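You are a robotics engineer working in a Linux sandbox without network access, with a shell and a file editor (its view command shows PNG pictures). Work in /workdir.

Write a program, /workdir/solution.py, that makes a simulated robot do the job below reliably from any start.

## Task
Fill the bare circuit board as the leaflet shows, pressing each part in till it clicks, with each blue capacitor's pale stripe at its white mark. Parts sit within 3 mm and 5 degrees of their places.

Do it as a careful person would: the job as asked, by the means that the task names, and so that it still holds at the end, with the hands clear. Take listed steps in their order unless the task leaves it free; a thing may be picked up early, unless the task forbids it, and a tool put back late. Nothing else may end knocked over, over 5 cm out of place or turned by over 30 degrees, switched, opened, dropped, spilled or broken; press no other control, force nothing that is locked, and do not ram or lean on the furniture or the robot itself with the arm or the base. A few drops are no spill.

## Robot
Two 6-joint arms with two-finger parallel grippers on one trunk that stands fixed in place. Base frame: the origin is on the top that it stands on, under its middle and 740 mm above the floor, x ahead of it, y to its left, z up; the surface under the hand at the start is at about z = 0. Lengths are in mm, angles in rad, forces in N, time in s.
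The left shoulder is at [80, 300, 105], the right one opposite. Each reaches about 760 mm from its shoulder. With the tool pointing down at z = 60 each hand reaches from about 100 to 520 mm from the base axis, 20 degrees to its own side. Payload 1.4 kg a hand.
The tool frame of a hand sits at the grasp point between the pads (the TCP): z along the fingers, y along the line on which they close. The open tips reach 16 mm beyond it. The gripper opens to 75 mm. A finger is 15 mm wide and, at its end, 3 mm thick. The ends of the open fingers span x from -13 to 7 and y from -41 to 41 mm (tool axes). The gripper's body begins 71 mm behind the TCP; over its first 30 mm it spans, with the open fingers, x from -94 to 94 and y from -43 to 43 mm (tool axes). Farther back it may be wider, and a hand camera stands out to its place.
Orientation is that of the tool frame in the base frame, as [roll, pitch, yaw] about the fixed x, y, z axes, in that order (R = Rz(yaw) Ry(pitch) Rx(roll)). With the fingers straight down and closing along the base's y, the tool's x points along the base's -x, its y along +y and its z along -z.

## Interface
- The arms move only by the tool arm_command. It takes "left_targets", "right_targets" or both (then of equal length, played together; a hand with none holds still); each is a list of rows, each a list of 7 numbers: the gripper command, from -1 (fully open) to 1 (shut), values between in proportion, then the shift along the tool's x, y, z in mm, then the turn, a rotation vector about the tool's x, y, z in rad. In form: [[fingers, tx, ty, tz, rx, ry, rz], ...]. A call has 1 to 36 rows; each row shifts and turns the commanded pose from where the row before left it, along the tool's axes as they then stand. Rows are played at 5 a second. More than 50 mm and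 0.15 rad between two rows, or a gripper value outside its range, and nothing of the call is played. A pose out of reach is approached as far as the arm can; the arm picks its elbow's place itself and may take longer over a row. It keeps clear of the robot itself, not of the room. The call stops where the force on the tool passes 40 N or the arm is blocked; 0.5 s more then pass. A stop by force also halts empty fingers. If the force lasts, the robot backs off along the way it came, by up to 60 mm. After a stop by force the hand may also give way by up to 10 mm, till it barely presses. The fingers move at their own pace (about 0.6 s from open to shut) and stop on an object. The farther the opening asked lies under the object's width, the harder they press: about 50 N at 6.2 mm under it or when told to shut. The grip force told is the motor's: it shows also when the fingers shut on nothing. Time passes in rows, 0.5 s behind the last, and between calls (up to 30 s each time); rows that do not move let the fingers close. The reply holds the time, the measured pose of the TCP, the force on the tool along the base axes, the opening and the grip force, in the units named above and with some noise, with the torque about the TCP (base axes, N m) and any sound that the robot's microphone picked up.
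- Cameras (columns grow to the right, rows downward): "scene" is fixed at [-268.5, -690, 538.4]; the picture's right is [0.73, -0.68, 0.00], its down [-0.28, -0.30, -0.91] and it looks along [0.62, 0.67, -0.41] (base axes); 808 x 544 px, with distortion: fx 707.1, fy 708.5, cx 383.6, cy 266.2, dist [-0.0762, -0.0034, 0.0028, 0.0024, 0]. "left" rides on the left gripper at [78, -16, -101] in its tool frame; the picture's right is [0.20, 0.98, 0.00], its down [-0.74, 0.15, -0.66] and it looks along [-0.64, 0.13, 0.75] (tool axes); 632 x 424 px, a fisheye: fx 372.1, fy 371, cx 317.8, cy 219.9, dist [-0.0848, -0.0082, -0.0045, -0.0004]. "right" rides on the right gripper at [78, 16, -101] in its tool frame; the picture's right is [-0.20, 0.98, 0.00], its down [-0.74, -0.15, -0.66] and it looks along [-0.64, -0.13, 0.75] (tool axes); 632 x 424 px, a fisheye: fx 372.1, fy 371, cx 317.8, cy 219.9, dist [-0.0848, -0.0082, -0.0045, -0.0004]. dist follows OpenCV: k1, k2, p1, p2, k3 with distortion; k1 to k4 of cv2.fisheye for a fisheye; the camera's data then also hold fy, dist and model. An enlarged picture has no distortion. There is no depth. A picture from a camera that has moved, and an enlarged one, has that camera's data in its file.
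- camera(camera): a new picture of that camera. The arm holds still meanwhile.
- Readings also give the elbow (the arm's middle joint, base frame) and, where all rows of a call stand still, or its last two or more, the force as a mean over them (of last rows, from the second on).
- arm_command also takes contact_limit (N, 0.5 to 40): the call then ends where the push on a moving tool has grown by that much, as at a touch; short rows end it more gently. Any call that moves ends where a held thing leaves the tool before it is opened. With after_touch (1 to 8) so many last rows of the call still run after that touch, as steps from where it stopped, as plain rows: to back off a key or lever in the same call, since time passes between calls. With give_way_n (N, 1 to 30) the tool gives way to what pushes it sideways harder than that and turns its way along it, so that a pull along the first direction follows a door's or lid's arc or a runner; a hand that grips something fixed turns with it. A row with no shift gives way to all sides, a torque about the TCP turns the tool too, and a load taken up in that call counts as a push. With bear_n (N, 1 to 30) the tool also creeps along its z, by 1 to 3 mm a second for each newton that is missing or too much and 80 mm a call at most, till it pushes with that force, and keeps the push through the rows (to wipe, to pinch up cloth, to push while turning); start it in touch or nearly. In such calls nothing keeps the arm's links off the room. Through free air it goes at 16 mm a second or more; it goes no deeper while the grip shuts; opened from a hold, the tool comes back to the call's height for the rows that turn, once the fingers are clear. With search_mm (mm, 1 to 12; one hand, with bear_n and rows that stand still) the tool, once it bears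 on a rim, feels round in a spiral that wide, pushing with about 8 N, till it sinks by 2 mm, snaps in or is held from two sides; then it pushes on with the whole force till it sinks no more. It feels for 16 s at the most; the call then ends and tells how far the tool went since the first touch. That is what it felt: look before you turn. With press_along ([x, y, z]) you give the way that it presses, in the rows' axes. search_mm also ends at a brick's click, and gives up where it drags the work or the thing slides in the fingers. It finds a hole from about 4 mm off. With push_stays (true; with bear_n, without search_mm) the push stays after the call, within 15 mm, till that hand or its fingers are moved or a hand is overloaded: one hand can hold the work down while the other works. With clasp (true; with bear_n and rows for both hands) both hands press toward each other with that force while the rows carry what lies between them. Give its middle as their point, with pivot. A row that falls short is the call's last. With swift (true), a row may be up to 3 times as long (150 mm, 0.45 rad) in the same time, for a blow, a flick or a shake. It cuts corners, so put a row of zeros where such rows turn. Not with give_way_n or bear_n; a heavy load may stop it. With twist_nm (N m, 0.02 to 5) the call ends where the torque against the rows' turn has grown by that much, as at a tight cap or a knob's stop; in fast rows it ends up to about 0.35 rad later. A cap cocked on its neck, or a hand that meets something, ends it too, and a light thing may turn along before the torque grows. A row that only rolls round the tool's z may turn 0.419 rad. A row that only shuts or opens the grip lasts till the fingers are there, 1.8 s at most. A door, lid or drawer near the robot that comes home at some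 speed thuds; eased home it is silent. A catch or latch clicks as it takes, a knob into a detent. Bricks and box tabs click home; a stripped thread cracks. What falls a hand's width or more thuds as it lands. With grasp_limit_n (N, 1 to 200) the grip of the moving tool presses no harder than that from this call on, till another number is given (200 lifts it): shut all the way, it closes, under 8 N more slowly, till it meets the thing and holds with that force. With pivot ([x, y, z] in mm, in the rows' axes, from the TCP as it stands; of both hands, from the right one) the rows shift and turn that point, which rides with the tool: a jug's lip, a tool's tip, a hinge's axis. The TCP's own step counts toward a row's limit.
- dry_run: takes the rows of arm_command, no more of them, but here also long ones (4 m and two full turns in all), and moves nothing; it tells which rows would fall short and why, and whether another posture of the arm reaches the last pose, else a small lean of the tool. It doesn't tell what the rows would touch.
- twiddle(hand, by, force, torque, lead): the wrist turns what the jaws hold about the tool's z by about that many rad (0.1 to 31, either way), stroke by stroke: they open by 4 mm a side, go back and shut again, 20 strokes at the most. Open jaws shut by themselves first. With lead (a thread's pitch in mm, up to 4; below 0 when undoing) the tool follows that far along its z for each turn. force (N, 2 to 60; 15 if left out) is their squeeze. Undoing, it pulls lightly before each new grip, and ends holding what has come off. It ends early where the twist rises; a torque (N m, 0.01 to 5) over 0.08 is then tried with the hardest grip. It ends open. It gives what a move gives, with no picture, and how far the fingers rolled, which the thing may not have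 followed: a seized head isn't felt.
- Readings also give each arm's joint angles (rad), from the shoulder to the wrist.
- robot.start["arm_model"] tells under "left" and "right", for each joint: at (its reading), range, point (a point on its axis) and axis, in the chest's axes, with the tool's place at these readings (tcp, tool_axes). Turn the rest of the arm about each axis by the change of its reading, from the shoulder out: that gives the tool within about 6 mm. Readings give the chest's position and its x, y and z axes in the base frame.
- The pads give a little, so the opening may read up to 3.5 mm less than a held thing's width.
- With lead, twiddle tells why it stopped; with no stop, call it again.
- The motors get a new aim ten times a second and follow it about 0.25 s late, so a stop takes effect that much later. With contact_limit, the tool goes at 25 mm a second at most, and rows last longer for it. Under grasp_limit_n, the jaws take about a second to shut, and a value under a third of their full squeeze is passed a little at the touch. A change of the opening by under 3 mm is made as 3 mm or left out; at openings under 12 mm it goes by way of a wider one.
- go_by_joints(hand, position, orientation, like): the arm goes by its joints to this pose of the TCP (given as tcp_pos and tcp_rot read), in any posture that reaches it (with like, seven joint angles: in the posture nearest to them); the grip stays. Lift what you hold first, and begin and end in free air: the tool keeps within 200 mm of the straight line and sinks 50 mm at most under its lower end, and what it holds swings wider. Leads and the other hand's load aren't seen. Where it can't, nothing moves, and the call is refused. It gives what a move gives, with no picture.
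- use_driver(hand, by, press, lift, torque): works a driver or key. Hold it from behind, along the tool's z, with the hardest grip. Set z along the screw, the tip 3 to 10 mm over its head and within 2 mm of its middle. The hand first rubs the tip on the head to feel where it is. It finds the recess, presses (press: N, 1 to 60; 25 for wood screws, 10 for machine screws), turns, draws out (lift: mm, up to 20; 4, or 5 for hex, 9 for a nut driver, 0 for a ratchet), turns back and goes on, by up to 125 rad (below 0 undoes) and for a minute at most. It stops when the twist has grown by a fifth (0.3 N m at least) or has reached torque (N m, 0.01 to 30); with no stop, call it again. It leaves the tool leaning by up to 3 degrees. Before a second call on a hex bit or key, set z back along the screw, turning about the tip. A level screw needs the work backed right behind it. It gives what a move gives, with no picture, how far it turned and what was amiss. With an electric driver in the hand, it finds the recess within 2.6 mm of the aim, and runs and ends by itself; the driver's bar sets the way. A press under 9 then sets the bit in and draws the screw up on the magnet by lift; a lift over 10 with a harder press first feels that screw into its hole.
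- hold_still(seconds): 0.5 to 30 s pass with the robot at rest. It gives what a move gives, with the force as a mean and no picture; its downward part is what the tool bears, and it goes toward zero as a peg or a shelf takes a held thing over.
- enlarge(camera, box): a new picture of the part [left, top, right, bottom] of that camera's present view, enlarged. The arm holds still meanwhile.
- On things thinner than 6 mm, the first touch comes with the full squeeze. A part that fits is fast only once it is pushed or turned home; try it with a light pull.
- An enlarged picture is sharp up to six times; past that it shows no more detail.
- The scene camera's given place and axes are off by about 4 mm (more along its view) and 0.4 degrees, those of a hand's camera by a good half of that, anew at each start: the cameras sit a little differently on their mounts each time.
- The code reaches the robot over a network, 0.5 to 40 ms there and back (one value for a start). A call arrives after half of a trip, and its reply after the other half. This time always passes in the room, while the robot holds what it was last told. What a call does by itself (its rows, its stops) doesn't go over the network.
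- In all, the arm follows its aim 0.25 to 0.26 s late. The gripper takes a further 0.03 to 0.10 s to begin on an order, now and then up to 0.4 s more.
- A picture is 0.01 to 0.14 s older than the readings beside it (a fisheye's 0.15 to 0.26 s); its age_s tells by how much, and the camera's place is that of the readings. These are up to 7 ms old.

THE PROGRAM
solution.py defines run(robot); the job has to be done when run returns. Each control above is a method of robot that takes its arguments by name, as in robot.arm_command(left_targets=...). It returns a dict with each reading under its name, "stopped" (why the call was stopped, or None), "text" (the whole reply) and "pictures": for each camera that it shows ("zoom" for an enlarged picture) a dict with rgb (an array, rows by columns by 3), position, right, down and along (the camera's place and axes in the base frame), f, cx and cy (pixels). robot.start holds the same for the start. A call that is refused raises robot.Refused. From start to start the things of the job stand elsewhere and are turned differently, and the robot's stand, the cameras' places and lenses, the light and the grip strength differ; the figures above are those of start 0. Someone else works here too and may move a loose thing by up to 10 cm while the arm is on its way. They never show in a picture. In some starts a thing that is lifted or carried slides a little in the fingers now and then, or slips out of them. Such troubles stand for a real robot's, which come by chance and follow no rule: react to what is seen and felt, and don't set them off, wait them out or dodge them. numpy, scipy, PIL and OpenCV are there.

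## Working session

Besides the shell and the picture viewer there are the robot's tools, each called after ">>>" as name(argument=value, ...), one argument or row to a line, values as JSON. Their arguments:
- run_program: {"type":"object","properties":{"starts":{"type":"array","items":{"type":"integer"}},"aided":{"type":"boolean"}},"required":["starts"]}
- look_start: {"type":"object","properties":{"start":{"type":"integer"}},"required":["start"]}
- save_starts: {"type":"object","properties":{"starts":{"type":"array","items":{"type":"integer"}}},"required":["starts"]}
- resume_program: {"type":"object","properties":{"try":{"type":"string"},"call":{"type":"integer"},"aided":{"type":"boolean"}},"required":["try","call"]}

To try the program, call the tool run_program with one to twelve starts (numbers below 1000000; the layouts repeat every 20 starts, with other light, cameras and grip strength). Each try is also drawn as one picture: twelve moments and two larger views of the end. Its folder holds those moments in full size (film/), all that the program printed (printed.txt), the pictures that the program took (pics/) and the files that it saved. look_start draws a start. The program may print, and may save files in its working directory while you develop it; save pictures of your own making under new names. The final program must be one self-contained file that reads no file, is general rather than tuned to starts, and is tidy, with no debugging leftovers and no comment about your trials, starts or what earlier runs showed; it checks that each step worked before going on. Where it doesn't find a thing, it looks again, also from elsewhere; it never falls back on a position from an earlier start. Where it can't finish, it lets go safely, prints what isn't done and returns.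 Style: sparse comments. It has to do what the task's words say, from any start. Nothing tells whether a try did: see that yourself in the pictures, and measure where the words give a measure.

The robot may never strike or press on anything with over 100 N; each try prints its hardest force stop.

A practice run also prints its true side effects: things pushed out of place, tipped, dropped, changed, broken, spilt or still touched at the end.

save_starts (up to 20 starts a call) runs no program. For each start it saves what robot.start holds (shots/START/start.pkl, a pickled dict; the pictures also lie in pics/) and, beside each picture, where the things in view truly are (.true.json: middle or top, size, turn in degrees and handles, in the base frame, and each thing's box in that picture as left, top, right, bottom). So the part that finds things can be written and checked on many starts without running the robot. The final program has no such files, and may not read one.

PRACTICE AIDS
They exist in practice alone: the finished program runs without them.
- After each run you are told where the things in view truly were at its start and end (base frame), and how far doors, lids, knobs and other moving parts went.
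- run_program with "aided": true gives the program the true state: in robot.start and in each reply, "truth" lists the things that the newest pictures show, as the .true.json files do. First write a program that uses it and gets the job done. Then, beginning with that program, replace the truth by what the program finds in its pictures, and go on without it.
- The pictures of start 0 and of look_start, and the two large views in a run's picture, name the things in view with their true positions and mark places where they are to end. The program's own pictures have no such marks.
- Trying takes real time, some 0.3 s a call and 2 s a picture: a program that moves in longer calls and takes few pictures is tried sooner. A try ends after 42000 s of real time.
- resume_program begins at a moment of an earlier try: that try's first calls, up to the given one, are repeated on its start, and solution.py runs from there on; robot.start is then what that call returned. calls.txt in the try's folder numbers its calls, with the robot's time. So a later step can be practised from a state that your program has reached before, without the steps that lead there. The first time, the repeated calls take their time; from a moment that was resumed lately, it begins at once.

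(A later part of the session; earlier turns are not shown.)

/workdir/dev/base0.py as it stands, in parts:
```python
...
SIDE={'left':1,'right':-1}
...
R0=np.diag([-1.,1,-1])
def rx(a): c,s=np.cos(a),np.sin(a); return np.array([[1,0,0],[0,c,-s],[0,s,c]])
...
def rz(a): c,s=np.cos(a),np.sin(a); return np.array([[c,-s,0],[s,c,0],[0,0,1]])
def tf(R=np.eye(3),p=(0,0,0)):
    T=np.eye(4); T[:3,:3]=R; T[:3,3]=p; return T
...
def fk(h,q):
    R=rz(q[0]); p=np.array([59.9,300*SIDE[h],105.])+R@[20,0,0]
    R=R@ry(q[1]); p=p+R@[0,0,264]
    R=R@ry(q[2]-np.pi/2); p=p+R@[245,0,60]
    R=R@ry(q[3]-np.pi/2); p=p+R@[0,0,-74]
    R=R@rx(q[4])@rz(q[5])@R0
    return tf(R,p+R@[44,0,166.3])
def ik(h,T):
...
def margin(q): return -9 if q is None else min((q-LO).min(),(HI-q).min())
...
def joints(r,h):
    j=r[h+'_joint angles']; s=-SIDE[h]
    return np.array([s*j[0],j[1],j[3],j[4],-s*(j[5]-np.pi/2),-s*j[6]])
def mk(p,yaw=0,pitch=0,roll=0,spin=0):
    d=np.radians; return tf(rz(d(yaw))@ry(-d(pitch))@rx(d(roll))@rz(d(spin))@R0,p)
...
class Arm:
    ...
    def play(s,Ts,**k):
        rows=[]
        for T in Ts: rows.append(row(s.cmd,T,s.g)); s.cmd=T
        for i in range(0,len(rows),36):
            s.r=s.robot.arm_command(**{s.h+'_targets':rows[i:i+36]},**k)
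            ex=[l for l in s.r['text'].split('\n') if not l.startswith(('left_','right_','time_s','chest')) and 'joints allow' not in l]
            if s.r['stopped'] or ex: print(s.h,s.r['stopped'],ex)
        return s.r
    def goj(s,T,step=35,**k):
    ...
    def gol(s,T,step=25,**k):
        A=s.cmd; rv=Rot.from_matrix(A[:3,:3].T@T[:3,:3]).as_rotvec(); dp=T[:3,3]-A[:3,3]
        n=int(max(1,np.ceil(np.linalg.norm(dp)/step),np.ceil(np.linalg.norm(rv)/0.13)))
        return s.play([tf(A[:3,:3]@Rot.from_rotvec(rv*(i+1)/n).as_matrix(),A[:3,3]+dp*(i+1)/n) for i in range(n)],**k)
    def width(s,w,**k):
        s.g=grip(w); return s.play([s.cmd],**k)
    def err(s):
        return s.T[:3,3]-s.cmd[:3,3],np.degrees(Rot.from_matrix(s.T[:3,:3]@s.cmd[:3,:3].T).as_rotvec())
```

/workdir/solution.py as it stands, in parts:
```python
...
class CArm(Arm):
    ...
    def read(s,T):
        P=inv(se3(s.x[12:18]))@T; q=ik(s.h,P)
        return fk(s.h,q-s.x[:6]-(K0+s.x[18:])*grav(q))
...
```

```bash
cd /workdir && cat dev/cam0.py dev/cal0.py dev/e6.py
```

```text
from scipy import ndimage as ni
from scipy.optimize import least_squares
class View:
    def __init__(s,p):
        s.rgb=p['rgb']; s.f=p['f']; s.fy=p.get('fy',p['f']); s.cx=p['cx']; s.cy=p['cy']; s.model=p.get('model'); s.d=p.get('dist')
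        R=np.array([p['right'],p['down'],p['along']]).T; u,_,v=np.linalg.svd(R); s.T0=tf(u@v,p['position']); s.T=s.T0.copy()
    def proj(s,P,T=None):
        T=s.T if T is None else T
        c=(np.asarray(P,float)-T[:3,3])@T[:3,:3]; x,y,z=c[...,0],c[...,1],c[...,2]
        if s.model=='fisheye':
            r=np.hypot(x,y)+1e-9; t=np.minimum(np.arctan2(r,z),1.35); t2=t*t; d=s.d; k=t*(1+t2*(d[0]+t2*(d[1]+t2*(d[2]+t2*d[3]))))/r; x,y=x*k,y*k
        else:
            z=np.maximum(z,1e-3); x,y=x/z,y/z
            if s.model=='radial':
                d=s.d; r=np.minimum(x*x+y*y,1.5); k=1+r*(d[0]+r*(d[1]+r*d[4])); x,y=x*k+2*d[2]*x*y+d[3]*(r+2*x*x),y*k+d[2]*(r+2*y*y)+2*d[3]*x*y
        return np.stack([x*s.f+s.cx,y*s.fy+s.cy],-1)
def se3(v): return tf(Rot.from_rotvec(v[3:]).as_matrix(),v[:3])
def log6(T): return np.r_[T[:3,3],Rot.from_matrix(T[:3,:3]).as_rotvec()]
HOLES=[(x,y) for x in(46,36) for y in(63,21,-21,-63)]+[(4,79),(-12,79),(-4,57),(-4,32),(-4,12),(-4,-8),(-4,-28),(-4,-51),(-4,-77),(-46,84),(-46,72),(-46,53.5),(-46,46.5),(-46,29.5),(-46,22.5),(-40,-56),(-49,-45),(-49,-67),(-46,-81.5),(-46,-86.5)]
RECTS=[(-4,68,28.5,33.5),(-4,22,12.3,27.3),(-4,-18,12.3,27.3),(-4,-64,23.3,35.3),(-46,78,11.3,21.3),(-46,50,11.3,15.3),(-46,26,11.3,15.3),(-44.5,-56,16.3,31.3),(-46,-84,11.3,13.3)]
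def template(S):
    K=16; im=np.zeros((130*K,190*K),np.uint8); P=lambda x,y:(int(round(((95-y)*K-.5)*8)),int(round(((65-x)*K-.5)*8)))
    for y in(63,21,-21,-63):
        cv2.circle(im,P(41,y),int(16.65*K*8),255,11,shift=3); cv2.rectangle(im,P(28.5,y+6),P(19.5,y-6),255,-1,shift=3)
    for x,y,a,b in RECTS: cv2.rectangle(im,P(x+a/2,y+b/2),P(x-a/2,y-b/2),255,11,shift=3)
    cv2.rectangle(im,P(8,87.3),P(-16,85.3),255,-1,shift=3)
    im=im.astype(np.float32)/255
    for x,y in HOLES: cv2.circle(im,P(x,y),int(2.25*K*8),.8,-1,shift=3)
    for x,y in HOLES: cv2.circle(im,P(x,y),int(1.15*K*8),-.4,-1,shift=3)
    return cv2.resize(im,(int(190*S),int(130*S)),interpolation=cv2.INTER_AREA)
def ortho(v,B,S,m):
    xs=65+m-(np.arange(int((130+2*m)*S))+.5)/S; ys=95+m-(np.arange(int((190+2*m)*S))+.5)/S
    X,Y=np.meshgrid(xs,ys,indexing='ij'); P=np.stack([X,Y,0*X],-1)@B[:3,:3].T+B[:3,3]; uv=v.proj(P).astype(np.float32)
    return cv2.remap(v.rgb[...,0].astype(np.float32),uv[...,0],uv[...,1],cv2.INTER_LINEAR)
def hp(a,s0,s1): return cv2.GaussianBlur(a,(0,0),s0)-cv2.GaussianBlur(a,(0,0),s1)
MARKS=[(41,y) for y in(63,21,-21,-63)]+[(24,y) for y in(63,21,-21,-63)]+[(4,79),(-12,79),(-4,57),(-4,32),(-4,12),(-4,-8),(-4,-28),(-4,-51),(-4,-77),(-46,78),(-46,50),(-46,26),(-44,-48),(-44,-64),(-46,-84)]
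def register(v,B):
    o=hp(ortho(v,B,1,50),1.2,5); t=hp(template(1),1.2,5); best=(-1,)
    for a in range(-8,9,2):
      for sc in(.94,1,1.06):
        c=cv2.matchTemplate(o,cv2.warpAffine(t,cv2.getRotationMatrix2D((94.5,64.5),a,sc),(190,130)),cv2.TM_CCORR_NORMED); _,m,_,l=cv2.minMaxLoc(c)
        if m>best[0]: best=(m,a,sc,l)
    m,a,sc,l=best; P=np.array([(x,y,0) for x,y in MARKS],float); W=P@B[:3,:3].T+B[:3,3]
    Q=(sc*P@rz(np.radians(a)).T+[50-l[1],50-l[0],0])@B[:3,:3].T+B[:3,3]; uv=v.proj(Q); ok=np.ones(len(P),bool)
    for S,R,bl in((2,7,.8),(3,3,.6),(4,1.5,.5),(4,1.5,.5),(0,0,0)):
        T=v.T; r=least_squares(lambda x:np.r_[(v.proj(W[ok],T@se3(x))-uv[ok]).ravel(),x[:3]/100],np.zeros(6),loss='cauchy',f_scale=1. if S==3 else .4,x_scale=[1,1,1,.01,.01,.01]); v.T=T@se3(r.x)
        if not S: break
        o=hp(ortho(v,B,S,20),bl*S,3*S); t=hp(np.pad(template(S),20*S),bl*S*1.2,3*S); Q=P.copy()
        for i,(x,y) in enumerate(MARKS):
            r0,c0=int((85-x)*S),int((115-y)*S); h=9*S; k=int(R*S)
            c=cv2.matchTemplate(o[r0-h-k:r0+h+k,c0-h-k:c0+h+k],t[r0-h:r0+h,c0-h:c0+h],cv2.TM_CCOEFF_NORMED); _,m,_,(j,l)=cv2.minMaxLoc(c)
            ok[i]=m>.6 and 0<j<2*k and 0<l<2*k
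            if ok[i]:
                dj=(c[l,j-1]-c[l,j+1])/2/(c[l,j-1]-2*m+c[l,j+1]); dl=(c[l-1,j]-c[l+1,j])/2/(c[l-1,j]-2*m+c[l+1,j]); Q[i,:2]-=np.array([l+dl-k,j+dj-k])/S
        uv=v.proj(Q@B[:3,:3].T+B[:3,3])
        if ok.sum()<5: return None
    e=np.linalg.norm(v.proj(W)-uv,axis=1); ok&=e<1
    return W[ok],uv[ok],np.sqrt((e[ok]**2).mean())
MOUNT={'left':se3(np.array([78.22,-16.54,-100.32,-.5991,-.4891,1.3027])),'right':se3(np.array([78.15,16.23,-100.26,-.5132,-.6329,1.6892]))}
def grav(q):
    a=q[1]; b=a+q[2]-np.pi/2; c=b+q[3]-np.pi/2
    t4=-(1.77*.05+.9*.10*np.cos(q[4]))*np.sin(c)*9.81; t3=t4+9.81*(2.26*.245*np.cos(b)+2.7*.06*np.sin(b)); t2=t3+9.81*3.5*.264*np.sin(a)
    return np.array([0,t2,t3,t4,-.6*np.sin(q[4])*np.cos(c),0])
K0=np.array([0,.7,-1.,5,5,0])*1e-3
class CArm(Arm):
    def __init__(s,robot,h):
        Arm.__init__(s,robot,h); s.x=np.zeros(24); s.obs=[]
    def model(s,q,x=None):
        x=s.x if x is None else x
        return se3(x[12:18])@fk(s.h,q+x[:6]+(K0+x[18:])*grav(q))
    def cam(s,q,x=None):
        x=s.x if x is None else x
        return s.model(q,x)@tf(p=x[6:9])@MOUNT[s.h]@tf(Rot.from_rotvec(x[9:12]).as_matrix())
    def read(s,T):
        P=inv(se3(s.x[12:18]))@T; q=ik(s.h,P)
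        return fk(s.h,q-s.x[:6]-(K0+s.x[18:])*grav(q))
    @property
    def W(s): return s.model(ik(s.h,s.T))
    def look(s,B=None,box=None,add=True):
        if box is None: v=View(s.robot.camera(camera=s.h)['pictures'][s.h]); q=ik(s.h,v.T0@inv(MOUNT[s.h])); v.T=s.cam(q)
        else: v=View(s.robot.enlarge(camera=s.h,box=box)['pictures']['zoom']); q=ik(s.h,s.T); v.T=s.cam(q)@inv(s.T@MOUNT[s.h])@v.T0
        v.q=q; v.Tk=v.T.copy(); v.ok=False; v.h=s.h; v.w=s.r[s.h+'_width']
        if B is not None:
            r=register(v,B); v.ok=r is not None and len(r[0])>=8
            if not v.ok: v.T=v.Tk.copy()
            elif add: s.obs.append((q,v.T)); s.fit()
        return v
    def fit(s):
        sg=np.r_[[.04]*6,[2]*3,[.005]*3,[4]*3,[.01]*3,[1e-3,1e-3,1e-3,5e-3,5e-3,1e-3]]
        f=lambda x:np.r_[np.ravel([log6(inv(s.cam(q,x))@T)*[1,1,1,200,200,200] for q,T in s.obs])/.5,x/sg]
        s.x=least_squares(f,s.x,x_scale=sg,max_nfev=6).x
    def calibrate(s,B,n=8):
        rng=np.random.default_rng(1); sd=SIDE[s.h]; Ts=[]
        while len(Ts)<n:
            T=mk(B[:3,3]+[rng.uniform(-120,20),rng.uniform(-40,120)*sd,rng.uniform(90,200)],rng.uniform(10,70)*-sd,rng.uniform(-5,45),rng.uniform(-30,30),rng.uniform(-90,90))
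            if margin(ik(s.h,T))<0.08: continue
            c=(T@MOUNT[s.h])[:3,3]; v=B[:3,3]-c
            if v@T[:3,:3]@[-0.45,0.13*sd,0.88]/np.linalg.norm(v)<0.94 or c[2]<160: continue
            Ts.append(T)
        Ts.sort(key=lambda T:ik(s.h,T)[5]); s.park()
        for T in Ts: s.goj(T); s.play([T]); s.look(B)
        s.park(); print(s.h,len(s.obs),np.degrees(s.x[:6]),s.x[6:9])
    def park(s): s.goj(mk([300,330*SIDE[s.h],200],0,35))
    def fix(s,T,n=4,tol=.3):
        R=s.read(T)
        for i in range(n):
            e=R@inv(s.T)
            if np.linalg.norm(R[:3,3]-s.T[:3,3])<tol: break
            s.play([e@s.cmd,e@s.cmd])
        return s.W[:3,3]-T[:3,3]
def box_for(v,P,rad):
    u=v.proj(P); d=np.linalg.norm(P-v.T[:3,3]); h=max(v.f*rad/d,30)
    return [int(max(0,u[0]-h)),int(max(0,u[1]-h)),int(min(631,u[0]+h)),int(min(423,u[1]+h))]
def look_poses(h,P,B,n=4000,dist=(190,260),seed=0):
    rng=np.random.default_rng(seed); out=[]; C=MOUNT[h]
    for i in range(n):
        az,el=rng.uniform(0,2*np.pi),np.radians(rng.uniform(42,75)); d=np.array([np.cos(az)*np.cos(el),np.sin(az)*np.cos(el),np.sin(el)])
        z=-d; x=np.cross(z,rng.normal(size=3)); x/=np.linalg.norm(x); R=np.array([x,np.cross(z,x),z]).T@rx(-rng.uniform(.25,.38))
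        T=tf(R,P+d*rng.uniform(*dist))@inv(C); q=ik(h,T)
        if margin(q)<.1: continue
        pts=np.array([[0,40,16,1],[0,-40,16,1],[-99,60,-54,1],[-99,-60,-54,1],[100,0,-107,1],[-44,0,-230,1]])@T.T; p=pts[:,:3]-B[:3,3]
        if pts[:,2].min()<95 or (p[:,0]-(164+.364*p[:,2])).max()>-30 or (pts[:,1]*SIDE[h]).min()<-130 or np.hypot(pts[:,0]-60,pts[:,1]-300*SIDE[h]).min()<170 or pts[:,0].min()<140: continue
        out.append((T,q,d))
    return out
def run(robot):
    th=robot.start['truth']; th=th['things'] if isinstance(th,dict) else th
    B=tf(p=[t for t in th if t['name']=='bare board'][0]['centre'][:2]+[34]); log=[]
    A={h:CArm(robot,h) for h in SIDE}
    for a in A.values(): a.park()
    for h,a in A.items():
        a.calibrate(B)
        parts=[t for t in th if t['size'][0]<60 and (t['centre'][1]>0)==(h=='left')]
        for t in parts:
            P=np.array(t['centre'],float); c=look_poses(h,P,B); used=[]
            for k in range(3):
                if not c: break
                q0=ik(h,a.cmd); T,q,d=min(c,key=lambda o:np.abs(o[1]-q0).max()*.3+(max(o[2]@u for u in used)*3 if used else 0)); used.append(d)
                qm=(q+q0)/2; qm[1]-=.12; qm[2]-=.05
                if margin(qm)>0: a.goj(fk(h,qm))
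                a.goj(a.read(T) if margin(ik(h,a.read(T)))>0 else T); a.play([a.cmd])
                v=View(robot.start['pictures'][h]); v.T=a.cam(ik(h,a.T))
                if k==0: w=a.look(B,add=False); log.append(dict(tag='wide',t=t,v=w.__dict__))
                box=box_for(v,P,max(t['size'])*.6+14); z=a.look(box=box)
                log.append(dict(tag='zoom',t=t,v=z.__dict__,box=box,rel=inv(a.T@MOUNT[h])@z.T0))
        a.park()
    pickle.dump(dict(B=B,log=log,truth=th,x={h:a.x for h,a in A.items()}),open('log.pkl','wb'))
```

```bash
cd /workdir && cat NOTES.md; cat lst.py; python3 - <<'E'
import json
t=json.load(open('shots/3/pics/000_scene.true.json'))
print(type(t), t.keys() if isinstance(t,dict) else '')
for x in (t['things'] if isinstance(t,dict) else t): print(x)
E
```

```text
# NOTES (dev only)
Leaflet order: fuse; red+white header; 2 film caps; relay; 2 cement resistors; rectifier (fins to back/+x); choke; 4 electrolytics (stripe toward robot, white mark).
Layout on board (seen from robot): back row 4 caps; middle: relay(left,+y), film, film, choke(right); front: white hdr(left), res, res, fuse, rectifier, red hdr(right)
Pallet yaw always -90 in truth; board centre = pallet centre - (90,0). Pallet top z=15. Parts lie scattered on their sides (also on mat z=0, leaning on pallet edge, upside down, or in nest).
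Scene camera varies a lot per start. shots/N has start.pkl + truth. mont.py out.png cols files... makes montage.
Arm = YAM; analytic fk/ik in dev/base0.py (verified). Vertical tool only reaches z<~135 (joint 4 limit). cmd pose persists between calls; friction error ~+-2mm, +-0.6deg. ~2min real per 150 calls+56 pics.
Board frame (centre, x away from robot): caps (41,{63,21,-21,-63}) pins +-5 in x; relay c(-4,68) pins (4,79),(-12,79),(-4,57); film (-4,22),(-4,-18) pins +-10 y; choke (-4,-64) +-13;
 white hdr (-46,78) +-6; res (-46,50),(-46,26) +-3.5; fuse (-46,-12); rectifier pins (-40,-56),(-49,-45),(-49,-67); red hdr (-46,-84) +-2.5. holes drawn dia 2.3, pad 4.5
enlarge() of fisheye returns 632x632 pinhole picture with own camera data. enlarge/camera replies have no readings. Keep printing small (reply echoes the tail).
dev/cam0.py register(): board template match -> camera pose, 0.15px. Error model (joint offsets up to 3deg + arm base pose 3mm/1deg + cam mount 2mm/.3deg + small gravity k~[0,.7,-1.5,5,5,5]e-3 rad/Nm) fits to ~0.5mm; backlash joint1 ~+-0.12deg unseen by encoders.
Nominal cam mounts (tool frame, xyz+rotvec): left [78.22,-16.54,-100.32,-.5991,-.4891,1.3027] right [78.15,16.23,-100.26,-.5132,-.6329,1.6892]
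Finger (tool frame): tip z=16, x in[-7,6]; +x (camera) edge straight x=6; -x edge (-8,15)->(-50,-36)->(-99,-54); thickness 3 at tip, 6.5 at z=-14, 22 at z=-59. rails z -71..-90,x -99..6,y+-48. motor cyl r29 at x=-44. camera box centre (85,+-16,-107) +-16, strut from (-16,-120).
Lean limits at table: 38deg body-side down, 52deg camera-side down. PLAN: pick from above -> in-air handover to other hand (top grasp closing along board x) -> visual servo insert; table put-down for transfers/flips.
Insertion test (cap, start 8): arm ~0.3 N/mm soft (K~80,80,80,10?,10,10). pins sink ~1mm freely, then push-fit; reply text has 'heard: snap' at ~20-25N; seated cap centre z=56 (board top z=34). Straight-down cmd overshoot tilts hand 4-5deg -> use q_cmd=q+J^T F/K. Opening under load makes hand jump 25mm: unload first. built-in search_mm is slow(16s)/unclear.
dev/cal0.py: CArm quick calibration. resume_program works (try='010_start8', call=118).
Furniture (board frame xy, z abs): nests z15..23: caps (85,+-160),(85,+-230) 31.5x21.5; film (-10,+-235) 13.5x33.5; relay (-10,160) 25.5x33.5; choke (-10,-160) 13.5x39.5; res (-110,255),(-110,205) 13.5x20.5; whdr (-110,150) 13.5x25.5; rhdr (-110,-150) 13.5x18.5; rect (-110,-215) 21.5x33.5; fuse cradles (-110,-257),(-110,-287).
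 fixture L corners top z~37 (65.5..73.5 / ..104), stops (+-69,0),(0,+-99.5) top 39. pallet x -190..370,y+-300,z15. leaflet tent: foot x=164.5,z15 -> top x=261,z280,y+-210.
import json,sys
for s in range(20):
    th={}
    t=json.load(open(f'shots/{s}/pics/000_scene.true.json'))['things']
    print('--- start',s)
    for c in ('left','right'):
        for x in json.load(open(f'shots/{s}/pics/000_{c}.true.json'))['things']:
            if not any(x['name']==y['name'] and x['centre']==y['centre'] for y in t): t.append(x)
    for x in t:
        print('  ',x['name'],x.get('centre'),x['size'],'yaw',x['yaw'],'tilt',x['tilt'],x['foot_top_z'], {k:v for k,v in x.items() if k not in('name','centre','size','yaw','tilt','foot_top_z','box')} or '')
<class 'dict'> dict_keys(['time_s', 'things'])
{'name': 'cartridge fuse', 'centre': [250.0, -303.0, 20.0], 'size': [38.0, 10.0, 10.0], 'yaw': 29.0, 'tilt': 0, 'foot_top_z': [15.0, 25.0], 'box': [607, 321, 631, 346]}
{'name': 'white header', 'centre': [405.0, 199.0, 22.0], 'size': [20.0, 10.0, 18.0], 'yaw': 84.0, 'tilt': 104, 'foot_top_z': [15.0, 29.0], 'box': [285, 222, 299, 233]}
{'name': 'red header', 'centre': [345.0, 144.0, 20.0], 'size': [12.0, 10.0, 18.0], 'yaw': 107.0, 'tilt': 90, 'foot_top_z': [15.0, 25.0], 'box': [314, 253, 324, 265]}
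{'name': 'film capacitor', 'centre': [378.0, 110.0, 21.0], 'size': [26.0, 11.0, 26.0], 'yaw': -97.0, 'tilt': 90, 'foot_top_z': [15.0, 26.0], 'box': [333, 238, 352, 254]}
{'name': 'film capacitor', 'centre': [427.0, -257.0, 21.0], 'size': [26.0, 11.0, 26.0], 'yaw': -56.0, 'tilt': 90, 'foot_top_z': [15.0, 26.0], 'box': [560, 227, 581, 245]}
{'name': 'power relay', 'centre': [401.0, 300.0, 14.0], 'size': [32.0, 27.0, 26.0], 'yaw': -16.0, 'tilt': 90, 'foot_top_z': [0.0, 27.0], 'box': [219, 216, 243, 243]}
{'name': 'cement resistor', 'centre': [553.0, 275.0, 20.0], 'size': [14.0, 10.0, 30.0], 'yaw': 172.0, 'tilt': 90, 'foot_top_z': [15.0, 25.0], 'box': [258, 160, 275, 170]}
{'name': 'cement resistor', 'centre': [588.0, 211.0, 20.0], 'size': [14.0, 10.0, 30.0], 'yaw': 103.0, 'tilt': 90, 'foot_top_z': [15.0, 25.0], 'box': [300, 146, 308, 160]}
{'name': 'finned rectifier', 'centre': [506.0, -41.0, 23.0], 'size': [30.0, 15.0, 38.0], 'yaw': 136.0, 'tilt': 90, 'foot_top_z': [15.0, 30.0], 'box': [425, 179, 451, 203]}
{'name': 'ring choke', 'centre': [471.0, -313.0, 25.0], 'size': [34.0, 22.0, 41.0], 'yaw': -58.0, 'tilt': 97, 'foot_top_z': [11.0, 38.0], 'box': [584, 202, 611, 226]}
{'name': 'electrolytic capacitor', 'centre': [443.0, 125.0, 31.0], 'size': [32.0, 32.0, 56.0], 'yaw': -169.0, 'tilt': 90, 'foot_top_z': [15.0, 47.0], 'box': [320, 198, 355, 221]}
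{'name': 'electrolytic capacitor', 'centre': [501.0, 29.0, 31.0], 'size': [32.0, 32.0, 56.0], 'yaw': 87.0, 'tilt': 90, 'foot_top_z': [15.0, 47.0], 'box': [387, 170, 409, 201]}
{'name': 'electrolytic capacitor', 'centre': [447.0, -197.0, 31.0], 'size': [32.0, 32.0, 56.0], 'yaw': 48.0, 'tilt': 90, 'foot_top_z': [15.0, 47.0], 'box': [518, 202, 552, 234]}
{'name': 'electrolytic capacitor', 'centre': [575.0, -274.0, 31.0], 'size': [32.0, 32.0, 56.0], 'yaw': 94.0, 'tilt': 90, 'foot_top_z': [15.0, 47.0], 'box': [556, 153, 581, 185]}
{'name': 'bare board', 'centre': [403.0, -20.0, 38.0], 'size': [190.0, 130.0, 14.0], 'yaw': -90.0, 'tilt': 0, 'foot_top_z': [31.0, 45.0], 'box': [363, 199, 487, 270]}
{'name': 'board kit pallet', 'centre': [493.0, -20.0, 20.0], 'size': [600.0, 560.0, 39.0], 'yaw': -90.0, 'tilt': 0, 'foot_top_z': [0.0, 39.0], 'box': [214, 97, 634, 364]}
```

View /workdir/a.png

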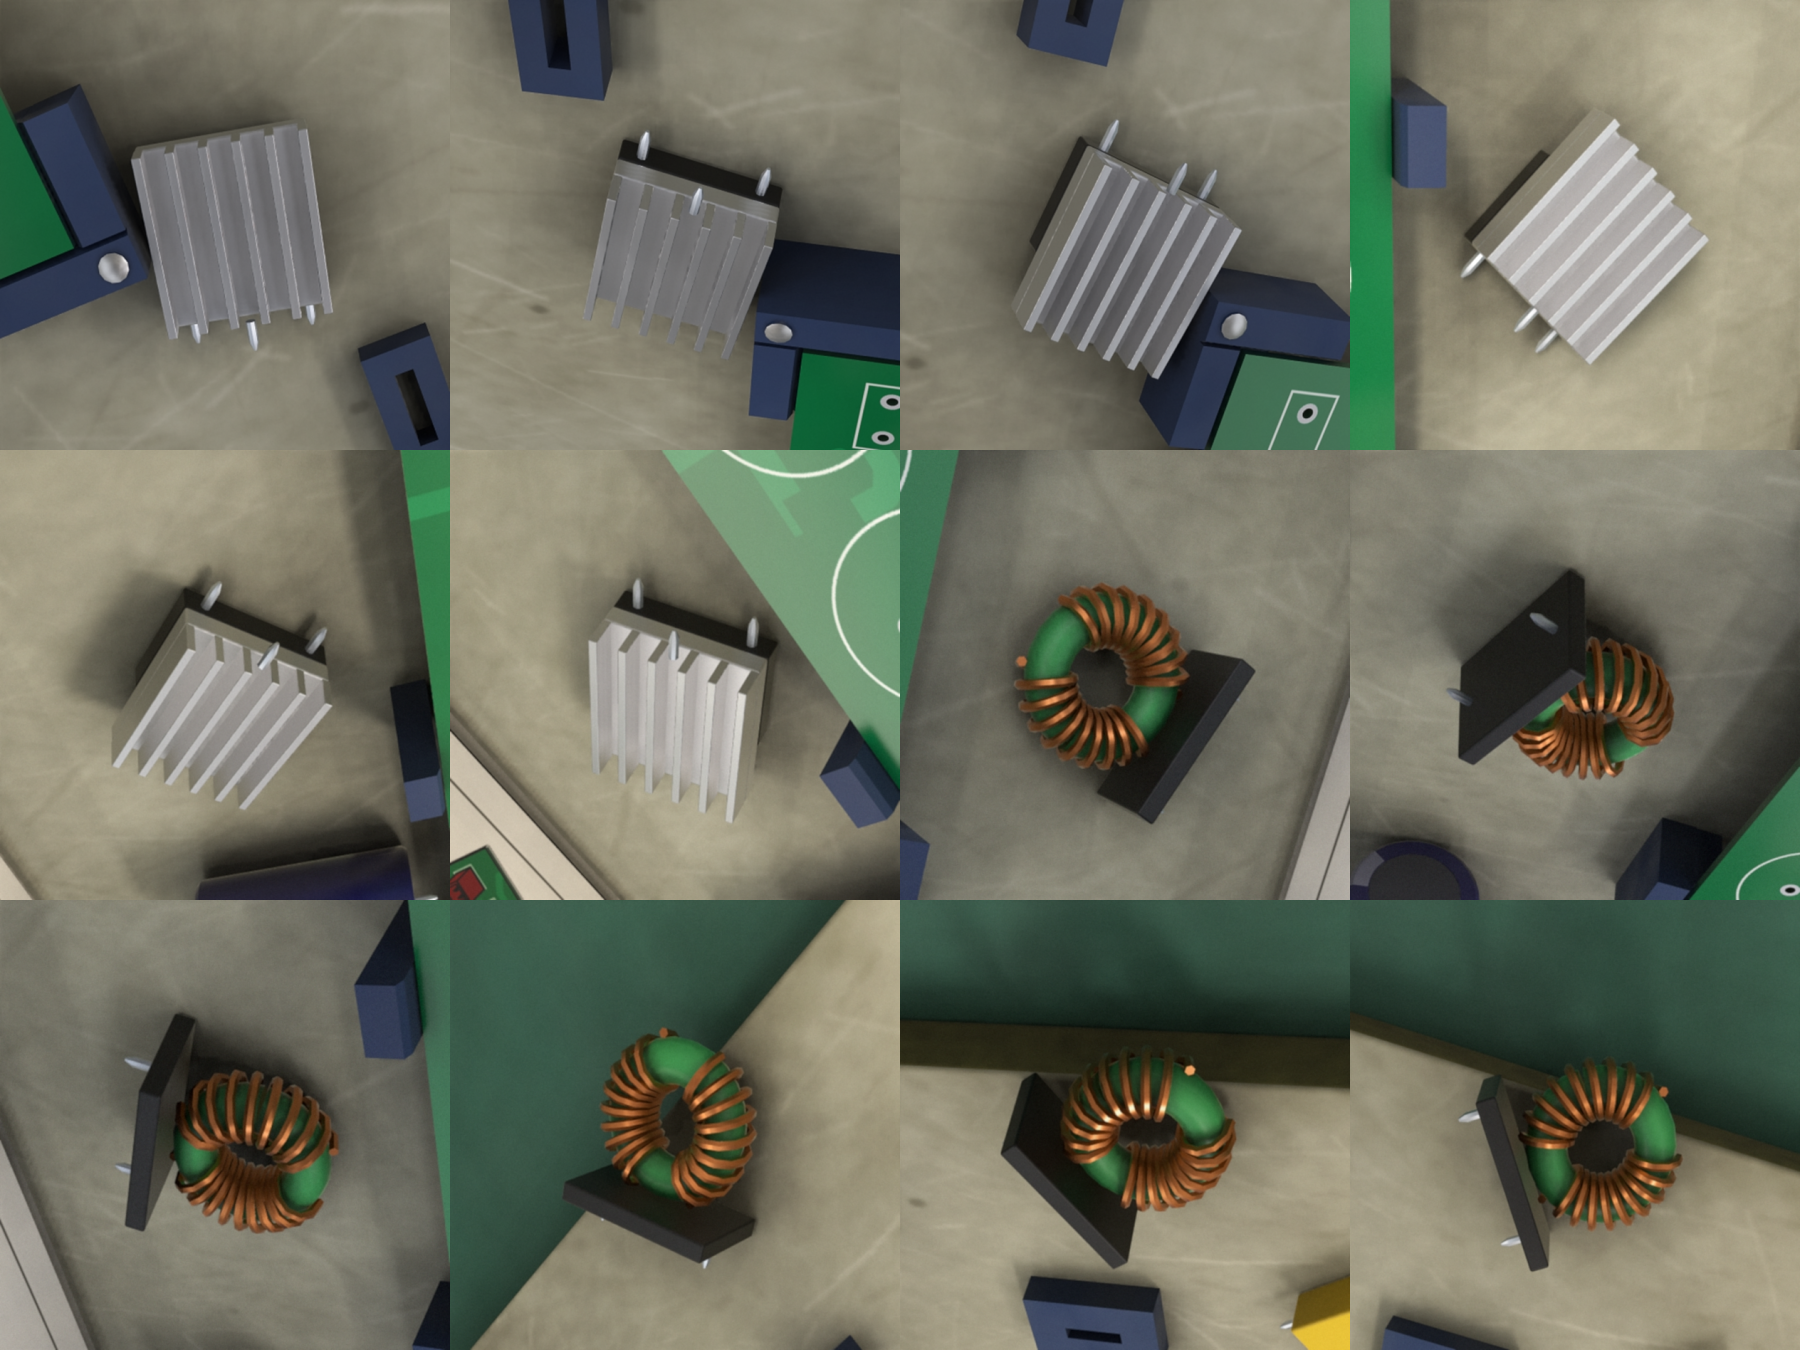

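View /workdir/m0.png

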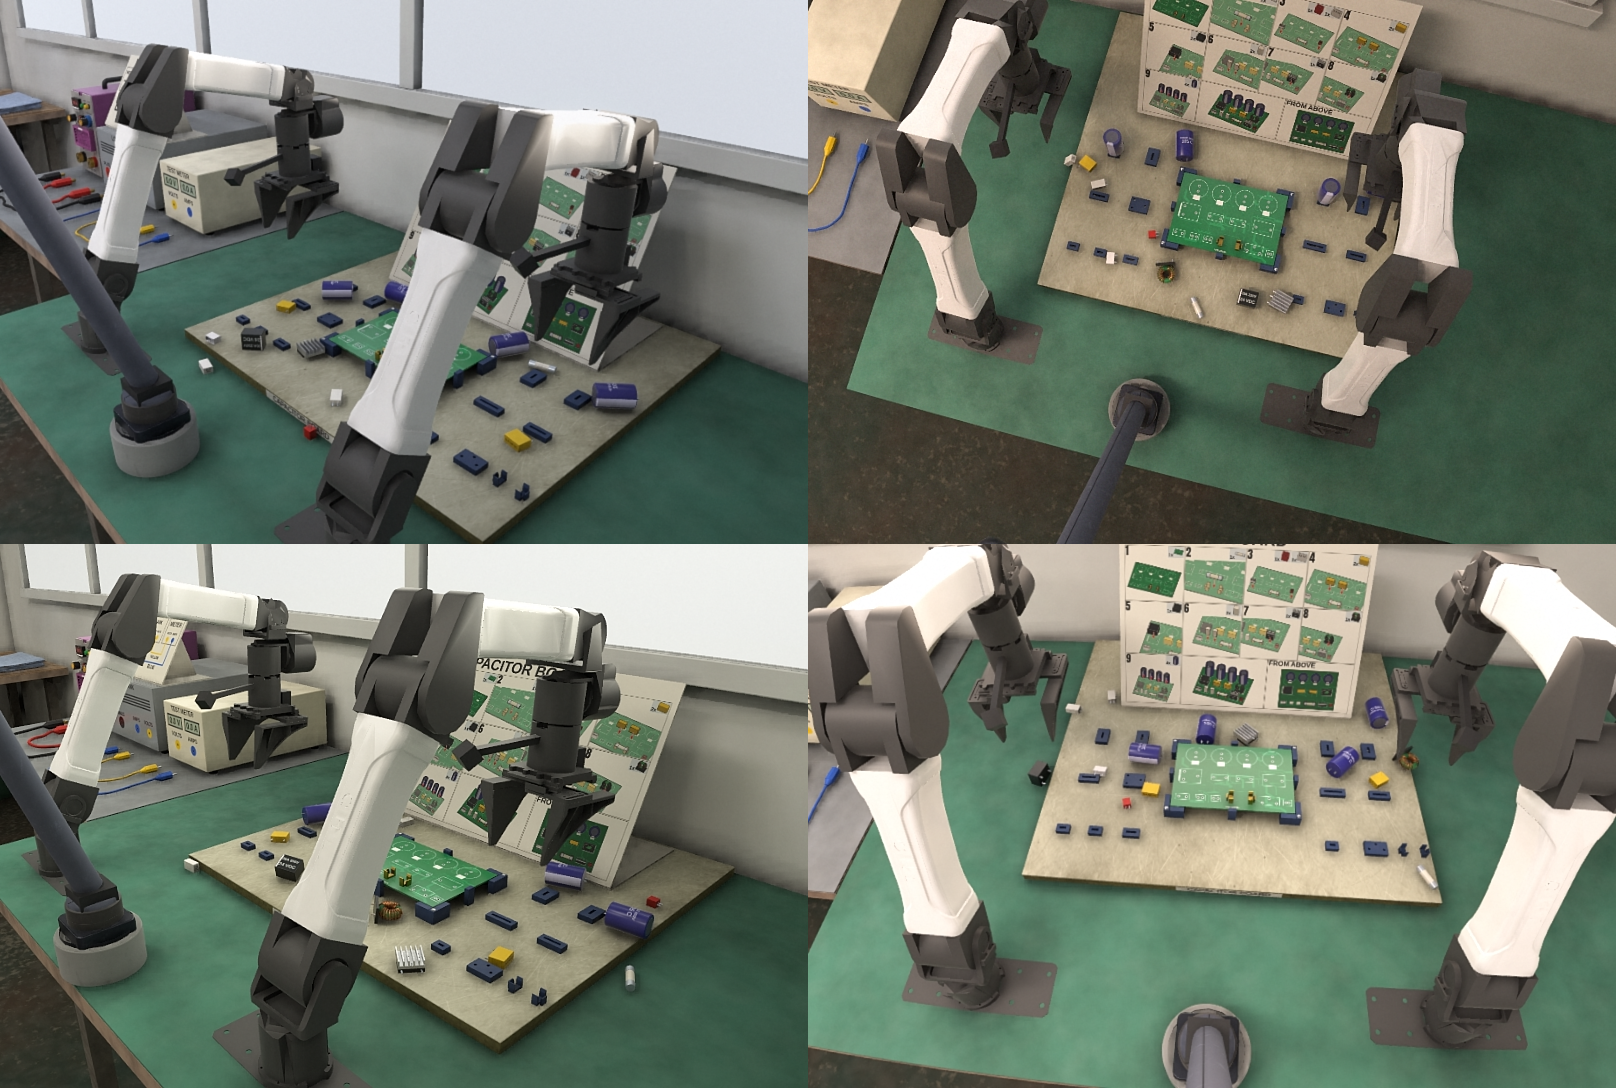

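```bash
cd /workdir && cat > dev/e7.py <<'E'
def run(robot):
    A={h:Arm(robot,h) for h in SIDE}; L,R=A['left'],A['right']; log=[]
    a=L; T=mk([350,60,110],-35,15,0,-50); a.goj(T); q0=ik('left',T)
    def cmd(qs,tag):
        a.play([fk('left',q) for q in qs]); log.append((tag,qs[-1].copy(),ik('left',a.T),a.r['left_contact_force'],a.r['time_s']))
    seq=list(range(0,21,2))+list(range(20,-21,-2))+list(range(-20,1,2))
    for s in seq: cmd([q0+s*1e-3*np.array([1,1,1,1.5,1.5,1.5])],'stair')
    for k,(amp,n,rep) in enumerate([(16,18,2),(16,35,1),(12,12,2),(16,8,2),(16,18,2),(20,12,3)]):
        for sg in(1,-1):
            cmd([q0+sg*.03]*2,'off')
            qs=[q0+(-1)**i*amp*1e-3*(1-i/n)*np.array([1,1,1,1.5,1.5,1.5]) for i in range(n) for _ in range(rep)][:35]+[q0]
            cmd(qs,'dither%d'%k)
    pickle.dump(dict(q0=q0,log=log),open('log.pkl','wb'))
    L.width(14); R.width(20)
    P=np.array([300,0,170.])
    TL=tf(rx(np.radians(-45))@R0@rz(np.radians(90)),P); TR=tf(rx(np.radians(45))@R0,P)
    for T in(TL,TL@tf(rz(np.pi))): print(ik('left',T))
    print(ik('right',TR))
    TL=max((TL,TL@tf(rz(np.pi))),key=lambda T:margin(ik('left',T)))
    L.goj(TL@tf(p=[0,0,-16])); R.goj(TR@tf(p=[0,0,-90]))
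    for d in(-70,-55,-45,-35,-28,-22,-16,-10,-4):
        R.gol(TR@tf(p=[0,0,d])); print(d,R.err()[0],R.r['right_contact_force'],R.r['left_contact_force'])
    robot.camera(camera='left'); robot.camera(camera='right'); robot.camera(camera='scene')
    print(robot.dry_run(right_targets=[[0,0,0,20,0,0,0]]*3)['text'])
E
cat dev/base0.py dev/e7.py > solution.py
python3 - <<'E'
exec(open('/workdir/dev/base0.py').read())
print(ik('left',mk([350,60,110],-35,15,0,-50)))
P=np.array([300,0,170.])
TL=tf(rx(np.radians(-45))@R0@rz(np.radians(90)),P); TR=tf(rx(np.radians(45))@R0,P)
print(TL,ik('left',TL),ik('left',TL@tf(rz(np.pi))),ik('right',TR),ik('right',TR@tf(p=[0,0,-90])))
for s in range(20):
    r=pickle.load(open(f'/workdir/shots/{s}/start.pkl','rb'))
    print(s,r['chest position'],[np.round(fk(h,joints(r,h))[:3,3]-r[h+'_tcp_pos'],1) for h in SIDE],r['left_tcp_pos'],r['right_tcp_pos'],r['pictures']['left']['rgb'].shape,round(r['pictures']['left']['f']),r['pictures']['left'].get('model'))
E
(for i in $(seq 60); do ps -eo pcpu,rss,cmd --sort=-pcpu | head -4 | cut -c1-150; sleep 2; done > /tmp/ps.txt 2>&1 &)
```

```text
[-0.79  0.29  1.56  1.04  0.05 -0.7 ]
[[ -0.     1.     0.   300.  ]
 [  0.71   0.    -0.71   0.  ]
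 [ -0.71  -0.    -0.71 170.  ]
 [  0.     0.     0.     1.  ]] [-0.73  0.03  1.73  0.79 -0.56 -0.67] [-0.56 -0.07  2.07  0.66 -0.64  2.3 ] [ 0.57  0.12  1.75  0.78  0.64 -0.74] [ 0.4   0.05  1.55  1.17  0.71 -0.53]
0 [-0.1, 0.0, 105.1] [array([ 0. , -0.3,  0.4]), array([ 0. , -0.3, -0.1])] [395.8, 296.9, 110.2] [397.9, -296.0, 120.5] (424, 632, 3) 372 fisheye
1 [0.1, 0.0, 105.1] [array([ 0. , -0.2, -0.3]), array([-0.3,  0.3,  0.1])] [398.0, 296.9, 115.7] [396.5, -296.9, 121.3] (424, 632, 3) 372 fisheye
2 [-0.0, -0.0, 105.0] [array([ 0.1,  0.1, -0.2]), array([-0.2, -0.2, -0.1])] [397.5, 296.4, 108.7] [397.7, -296.6, 127.7] (424, 632, 3) 372 fisheye
3 [-0.1, -0.1, 104.9] [array([-0.2,  0. , -0.3]), array([-0.1, -0.1, -0.2])] [395.8, 296.6, 116.9] [396.8, -296.6, 121.3] (424, 632, 3) 372 fisheye
4 [0.0, -0.1, 105.0] [array([ 0.1,  0.1, -0.3]), array([-0.1, -0.6, -0.3])] [396.0, 296.6, 117.3] [393.2, -297.0, 123.0] (424, 632, 3) 372 fisheye
5 [-0.1, 0.1, 105.0] [array([ 0.3,  0. , -0.1]), array([-0.3, -0.1, -0.2])] [392.5, 296.7, 117.4] [396.3, -296.4, 121.1] (424, 632, 3) 372 fisheye
6 [0.0, -0.1, 105.1] [array([ 0. , -0.3,  0.2]), array([-0.3, -0. , -0.5])] [396.8, 296.8, 116.6] [396.7, -296.5, 121.9] (424, 632, 3) 372 fisheye
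7 [-0.2, -0.1, 105.0] [array([0.4, 0. , 0. ]), array([ 0. ,  0.4, -0. ])] [396.8, 296.6, 113.7] [397.9, -296.3, 120.4] (424, 632, 3) 372 fisheye
8 [-0.1, 0.0, 105.1] [array([-0.4,  0.1, -0.5]), array([ 0.3, -0.1, -0.2])] [395.6, 296.6, 116.6] [395.9, -296.5, 121.4] (424, 632, 3) 372 fisheye
9 [-0.1, -0.1, 105.0] [array([-0.3,  0.1, -0.2]), array([-0.1, -0. , -0.5])] [397.9, 296.5, 104.1] [396.3, -296.5, 121.7] (424, 632, 3) 372 fisheye
10 [0.0, 0.0, 105.0] [array([-0.2,  0. , -0.4]), array([-0.3, -0.2,  0.4])] [396.5, 296.7, 116.8] [396.0, -296.9, 121.6] (424, 632, 3) 372 fisheye
11 [-0.0, -0.1, 105.1] [array([-0.4,  0.2, -0.1]), array([-0.1,  0.1,  0.3])] [395.6, 296.4, 116.9] [397.0, -296.4, 121.4] (424, 632, 3) 372 fisheye
12 [-0.2, 0.1, 105.1] [array([-0.4, -0.1, -0.1]), array([ 0.2,  0. , -0.3])] [396.1, 296.6, 116.1] [395.5, -296.5, 121.6] (424, 632, 3) 372 fisheye
13 [-0.2, 0.1, 105.1] [array([-0.1,  0.1,  0.2]), array([-0.2,  0.1, -0.4])] [397.0, 296.4, 105.4] [396.2, -296.3, 121.3] (424, 632, 3) 372 fisheye
14 [-0.1, 0.1, 105.0] [array([-0.1,  0.2, -0.4]), array([-0.5,  0.2, -0.4])] [397.9, 296.5, 116.4] [397.0, -296.4, 121.1] (424, 632, 3) 372 fisheye
15 [-0.1, 0.1, 104.8] [array([0.2, 0.5, 0.2]), array([-0.1,  0.2, -0.3])] [396.0, 296.2, 122.6] [395.6, -296.9, 127.4] (424, 632, 3) 372 fisheye
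16 [0.0, 0.1, 105.1] [array([-0.1,  0.2,  0.2]), array([-0.1,  0.1, -0. ])] [397.9, 296.5, 116.4] [395.6, -296.7, 122.3] (424, 632, 3) 372 fisheye
17 [-0.1, 0.0, 105.1] [array([ 0.1, -0.3, -0.1]), array([-0.1, -0. ,  0.1])] [398.2, 296.4, 116.0] [396.6, -296.5, 121.2] (424, 632, 3) 372 fisheye
18 [-0.1, -0.1, 105.2] [array([-0.6,  0.3, -0.4]), array([0.1, 0.3, 0.2])] [397.7, 296.4, 108.4] [396.1, -297.0, 121.7] (424, 632, 3) 372 fisheye
19 [-0.0, -0.1, 104.8] [array([-0.5, -0.3, -0.1]), array([-0.1, -0.1,  0.1])] [393.0, 297.4, 110.3] [397.4, -296.5, 123.1] (424, 632, 3) 372 fisheye
```

>>> run_program(
  starts=[8,3],
  aided=true,
)

```text
start 8: the program crashed; ended at 43 s after 48 calls; force stops 0; side effects: none; picture: runs/014_start8/film.png
truly, at the start (base frame, mm): cartridge fuse middle [546.0, -221.0, 20.0], turned -33.0 degrees; red header middle [198.0, 16.0, 5.0], turned 26.0 degrees; film capacitor middle [429.0, 227.0, 21.0], turned -171.0 degrees; film capacitor middle [362.0, -254.0, 21.0], turned 6.0 degrees; power relay middle [193.0, 215.0, 14.0], turned 78.0 degrees; cement resistor middle [193.0, 126.0, 5.0], turned 1.0 degrees; cement resistor middle [522.0, 125.0, 20.0], turned -4.0 degrees; finned rectifier middle [395.0, -286.0, 14.0], turned 10.0 degrees; ring choke middle [472.0, -285.0, 17.0], turned -47.0 degrees; electrolytic capacitor middle [543.0, 281.0, 31.0], turned 28.0 degrees; electrolytic capacitor middle [488.0, 190.0, 45.0], turned -90.0 degrees; electrolytic capacitor middle [502.0, -168.0, 30.0], turned -63.0 degrees; electrolytic capacitor middle [528.0, -299.0, 15.0], turned -102.0 degrees; bare board middle [403.0, 30.0, 38.0], turned -90.0 degrees; board kit pallet middle [493.0, 30.0, 20.0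], turned -90.0 degrees; leaflet middle [664.0, 30.0, 148.0], turned -90.0 degrees
truly, at the end (base frame, mm): cartridge fuse middle [546.0, -221.0, 20.0], turned -33.0 degrees; white header middle [562.0, 301.0, 20.0], turned -56.0 degrees; red header middle [198.0, 16.0, 5.0], turned 26.0 degrees; film capacitor middle [429.0, 227.0, 21.0], turned -171.0 degrees; film capacitor middle [362.0, -254.0, 21.0], turned 6.0 degrees; power relay middle [193.0, 215.0, 14.0], turned 78.0 degrees; cement resistor middle [193.0, 126.0, 5.0], turned 1.0 degrees; cement resistor middle [522.0, 125.0, 20.0], turned -4.0 degrees; finned rectifier middle [395.0, -286.0, 14.0], turned 10.0 degrees; ring choke middle [472.0, -285.0, 17.0], turned -47.0 degrees; electrolytic capacitor middle [543.0, 281.0, 31.0], turned 28.0 degrees; electrolytic capacitor middle [488.0, 190.0, 45.0], turned -90.0 degrees; electrolytic capacitor middle [502.0, -168.0, 30.0], turned -63.0 degrees; electrolytic capacitor middle [528.0, -299.0, 15.0], turned -102.0 degrees; bare board middle [403.0, 30.0, 38.0], turned -90.0 degrees; board kit pallet middle [493.0, 30.0, 20.0], turned -90.0 degrees
Traceback (most recent call last):
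  File "solution.py", line 81, in run
    cmd(qs,'dither%d'%k)
    ~~~^^^^^^^^^^^^^^^^^
  File "solution.py", line 74, in cmd
    a.play([fk('left',q) for q in qs]); log.append((tag,qs[-1].copy(),ik('left',a.T),a.r['left_contact_force'],a.r['time_s']))
    ~~~~~~^^^^^^^^^^^^^^^^^^^^^^^^^^^^
  File "solution.py", line 49, in play
    s.r=s.robot.arm_command(**{s.h+'_targets':rows[i:i+36]},**k)
        ~~~~~~~~~~~~~~~~~~~^^^^^^^^^^^^^^^^^^^^^^^^^^^^^^^^^^^^^
Refused: row 1 steps farther than a row can; nothing moved

start 3: the program crashed; ended at 44 s after 48 calls; force stops 0; side effects: none; picture: runs/014_start3/film.png
truly, at the start (base frame, mm): cartridge fuse middle [250.0, -303.0, 20.0], turned 29.0 degrees; white header middle [405.0, 199.0, 22.0], turned 84.0 degrees; red header middle [345.0, 144.0, 20.0], turned 107.0 degrees; film capacitor middle [378.0, 110.0, 21.0], turned -97.0 degrees; film capacitor middle [427.0, -257.0, 21.0], turned -56.0 degrees; power relay middle [401.0, 300.0, 14.0], turned -16.0 degrees; cement resistor middle [553.0, 275.0, 20.0], turned 172.0 degrees; cement resistor middle [588.0, 211.0, 20.0], turned 103.0 degrees; finned rectifier middle [506.0, -41.0, 23.0], turned 136.0 degrees; ring choke middle [471.0, -313.0, 25.0], turned -58.0 degrees; electrolytic capacitor middle [443.0, 125.0, 31.0], turned -169.0 degrees; electrolytic capacitor middle [501.0, 29.0, 31.0], turned 87.0 degrees; electrolytic capacitor middle [447.0, -197.0, 31.0], turned 48.0 degrees; electrolytic capacitor middle [575.0, -274.0, 31.0], turned 94.0 degrees; bare board middle [403.0, -20.0, 38.0], turned -90.0 degrees; board kit pallet middle [493.0, -20.0, 20.0], turned -90.0 degrees
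truly, at the end (base frame, mm): cartridge fuse middle [250.0, -303.0, 20.0], turned 29.0 degrees; white header middle [405.0, 199.0, 22.0], turned 84.0 degrees; red header middle [345.0, 144.0, 20.0], turned 107.0 degrees; film capacitor middle [378.0, 110.0, 21.0], turned -97.0 degrees; film capacitor middle [427.0, -257.0, 21.0], turned -56.0 degrees; power relay middle [401.0, 300.0, 14.0], turned -16.0 degrees; cement resistor middle [553.0, 275.0, 20.0], turned 172.0 degrees; cement resistor middle [588.0, 211.0, 20.0], turned 103.0 degrees; finned rectifier middle [506.0, -41.0, 23.0], turned 136.0 degrees; ring choke middle [471.0, -313.0, 25.0], turned -58.0 degrees; electrolytic capacitor middle [443.0, 125.0, 31.0], turned -169.0 degrees; electrolytic capacitor middle [501.0, 29.0, 31.0], turned 87.0 degrees; electrolytic capacitor middle [447.0, -197.0, 31.0], turned 48.0 degrees; electrolytic capacitor middle [575.0, -274.0, 31.0], turned 94.0 degrees; bare board middle [403.0, -20.0, 38.0], turned -90.0 degrees; board kit pallet middle [493.0, -20.0, 20.0], turned -90.0 degrees
4]']
left None ['head pan, tilt: [0.079, 0.944]']
left None ['head pan, tilt: [0.079, 0.944]']
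left None ['head pan, tilt: [0.079, 0.944]']
left None ['head pan, tilt: [0.079, 0.944]']
left None ['head pan, tilt: [0.079, 0.944]']
left None ['head pan, tilt: [0.079, 0.944]']
left None ['head pan, tilt: [0.079, 0.944]']
left None ['head pan, tilt: [0.079, 0.944]']
left None ['head pan, tilt: [0.079, 0.944]']
left None ['head pan, tilt: [0.079, 0.944]']
left None ['head pan, tilt: [0.079, 0.944]']
left None ['head pan, tilt: [0.079, 0.944]']
left None ['head pan, tilt: [0.079, 0.944]']
left None ['head pan, tilt: [0.079, 0.944]']
left None ['head pan, tilt: [0.079, 0.944]']
left None ['head pan, tilt: [0.079, 0.944]']
left None ['head pan, tilt: [0.079, 0.944]']
left None ['head pan, tilt: [0.079, 0.944]']
left None ['head pan, tilt: [0.079, 0.944]']
left None ['head pan, tilt: [0.079, 0.944]']
left None ['head pan, tilt: [0.079, 0.944]']
left None ['head pan, tilt: [0.079, 0.944]']
left None ['head pan, tilt: [0.079, 0.944]']
left None ['head pan, tilt: [0.079, 0.944]']
left None ['head pan, tilt: [0.079, 0.944]']
left None ['head pan, tilt: [0.079, 0.944]']
left None ['head pan, tilt: [0.079, 0.944]']
left None ['head pan, tilt: [0.079, 0.944]']
left None ['head pan, tilt: [0.079, 0.944]']
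left None ['head pan, tilt: [0.079, 0.944]']
left None ['head pan, tilt: [0.079, 0.944]']
left None ['head pan, tilt: [0.079, 0.944]']
left None ['head pan, tilt: [0.079, 0.944]']
left None ['head pan, tilt: [0.079, 0.944]']
Traceback (most recent call last):
  File "solution.py", line 81, in run
    cmd(qs,'dither%d'%k)
    ~~~^^^^^^^^^^^^^^^^^
  File "solution.py", line 74, in cmd
    a.play([fk('left',q) for q in qs]); log.append((tag,qs[-1].copy(),ik('left',a.T),a.r['left_contact_force'],a.r['time_s']))
    ~~~~~~^^^^^^^^^^^^^^^^^^^^^^^^^^^^
  File "solution.py", line 49, in play
    s.r=s.robot.arm_command(**{s.h+'_targets':rows[i:i+36]},**k)
        ~~~~~~~~~~~~~~~~~~~^^^^^^^^^^^^^^^^^^^^^^^^^^^^^^^^^^^^^
Refused: row 1 steps farther than a row can; nothing moved
```

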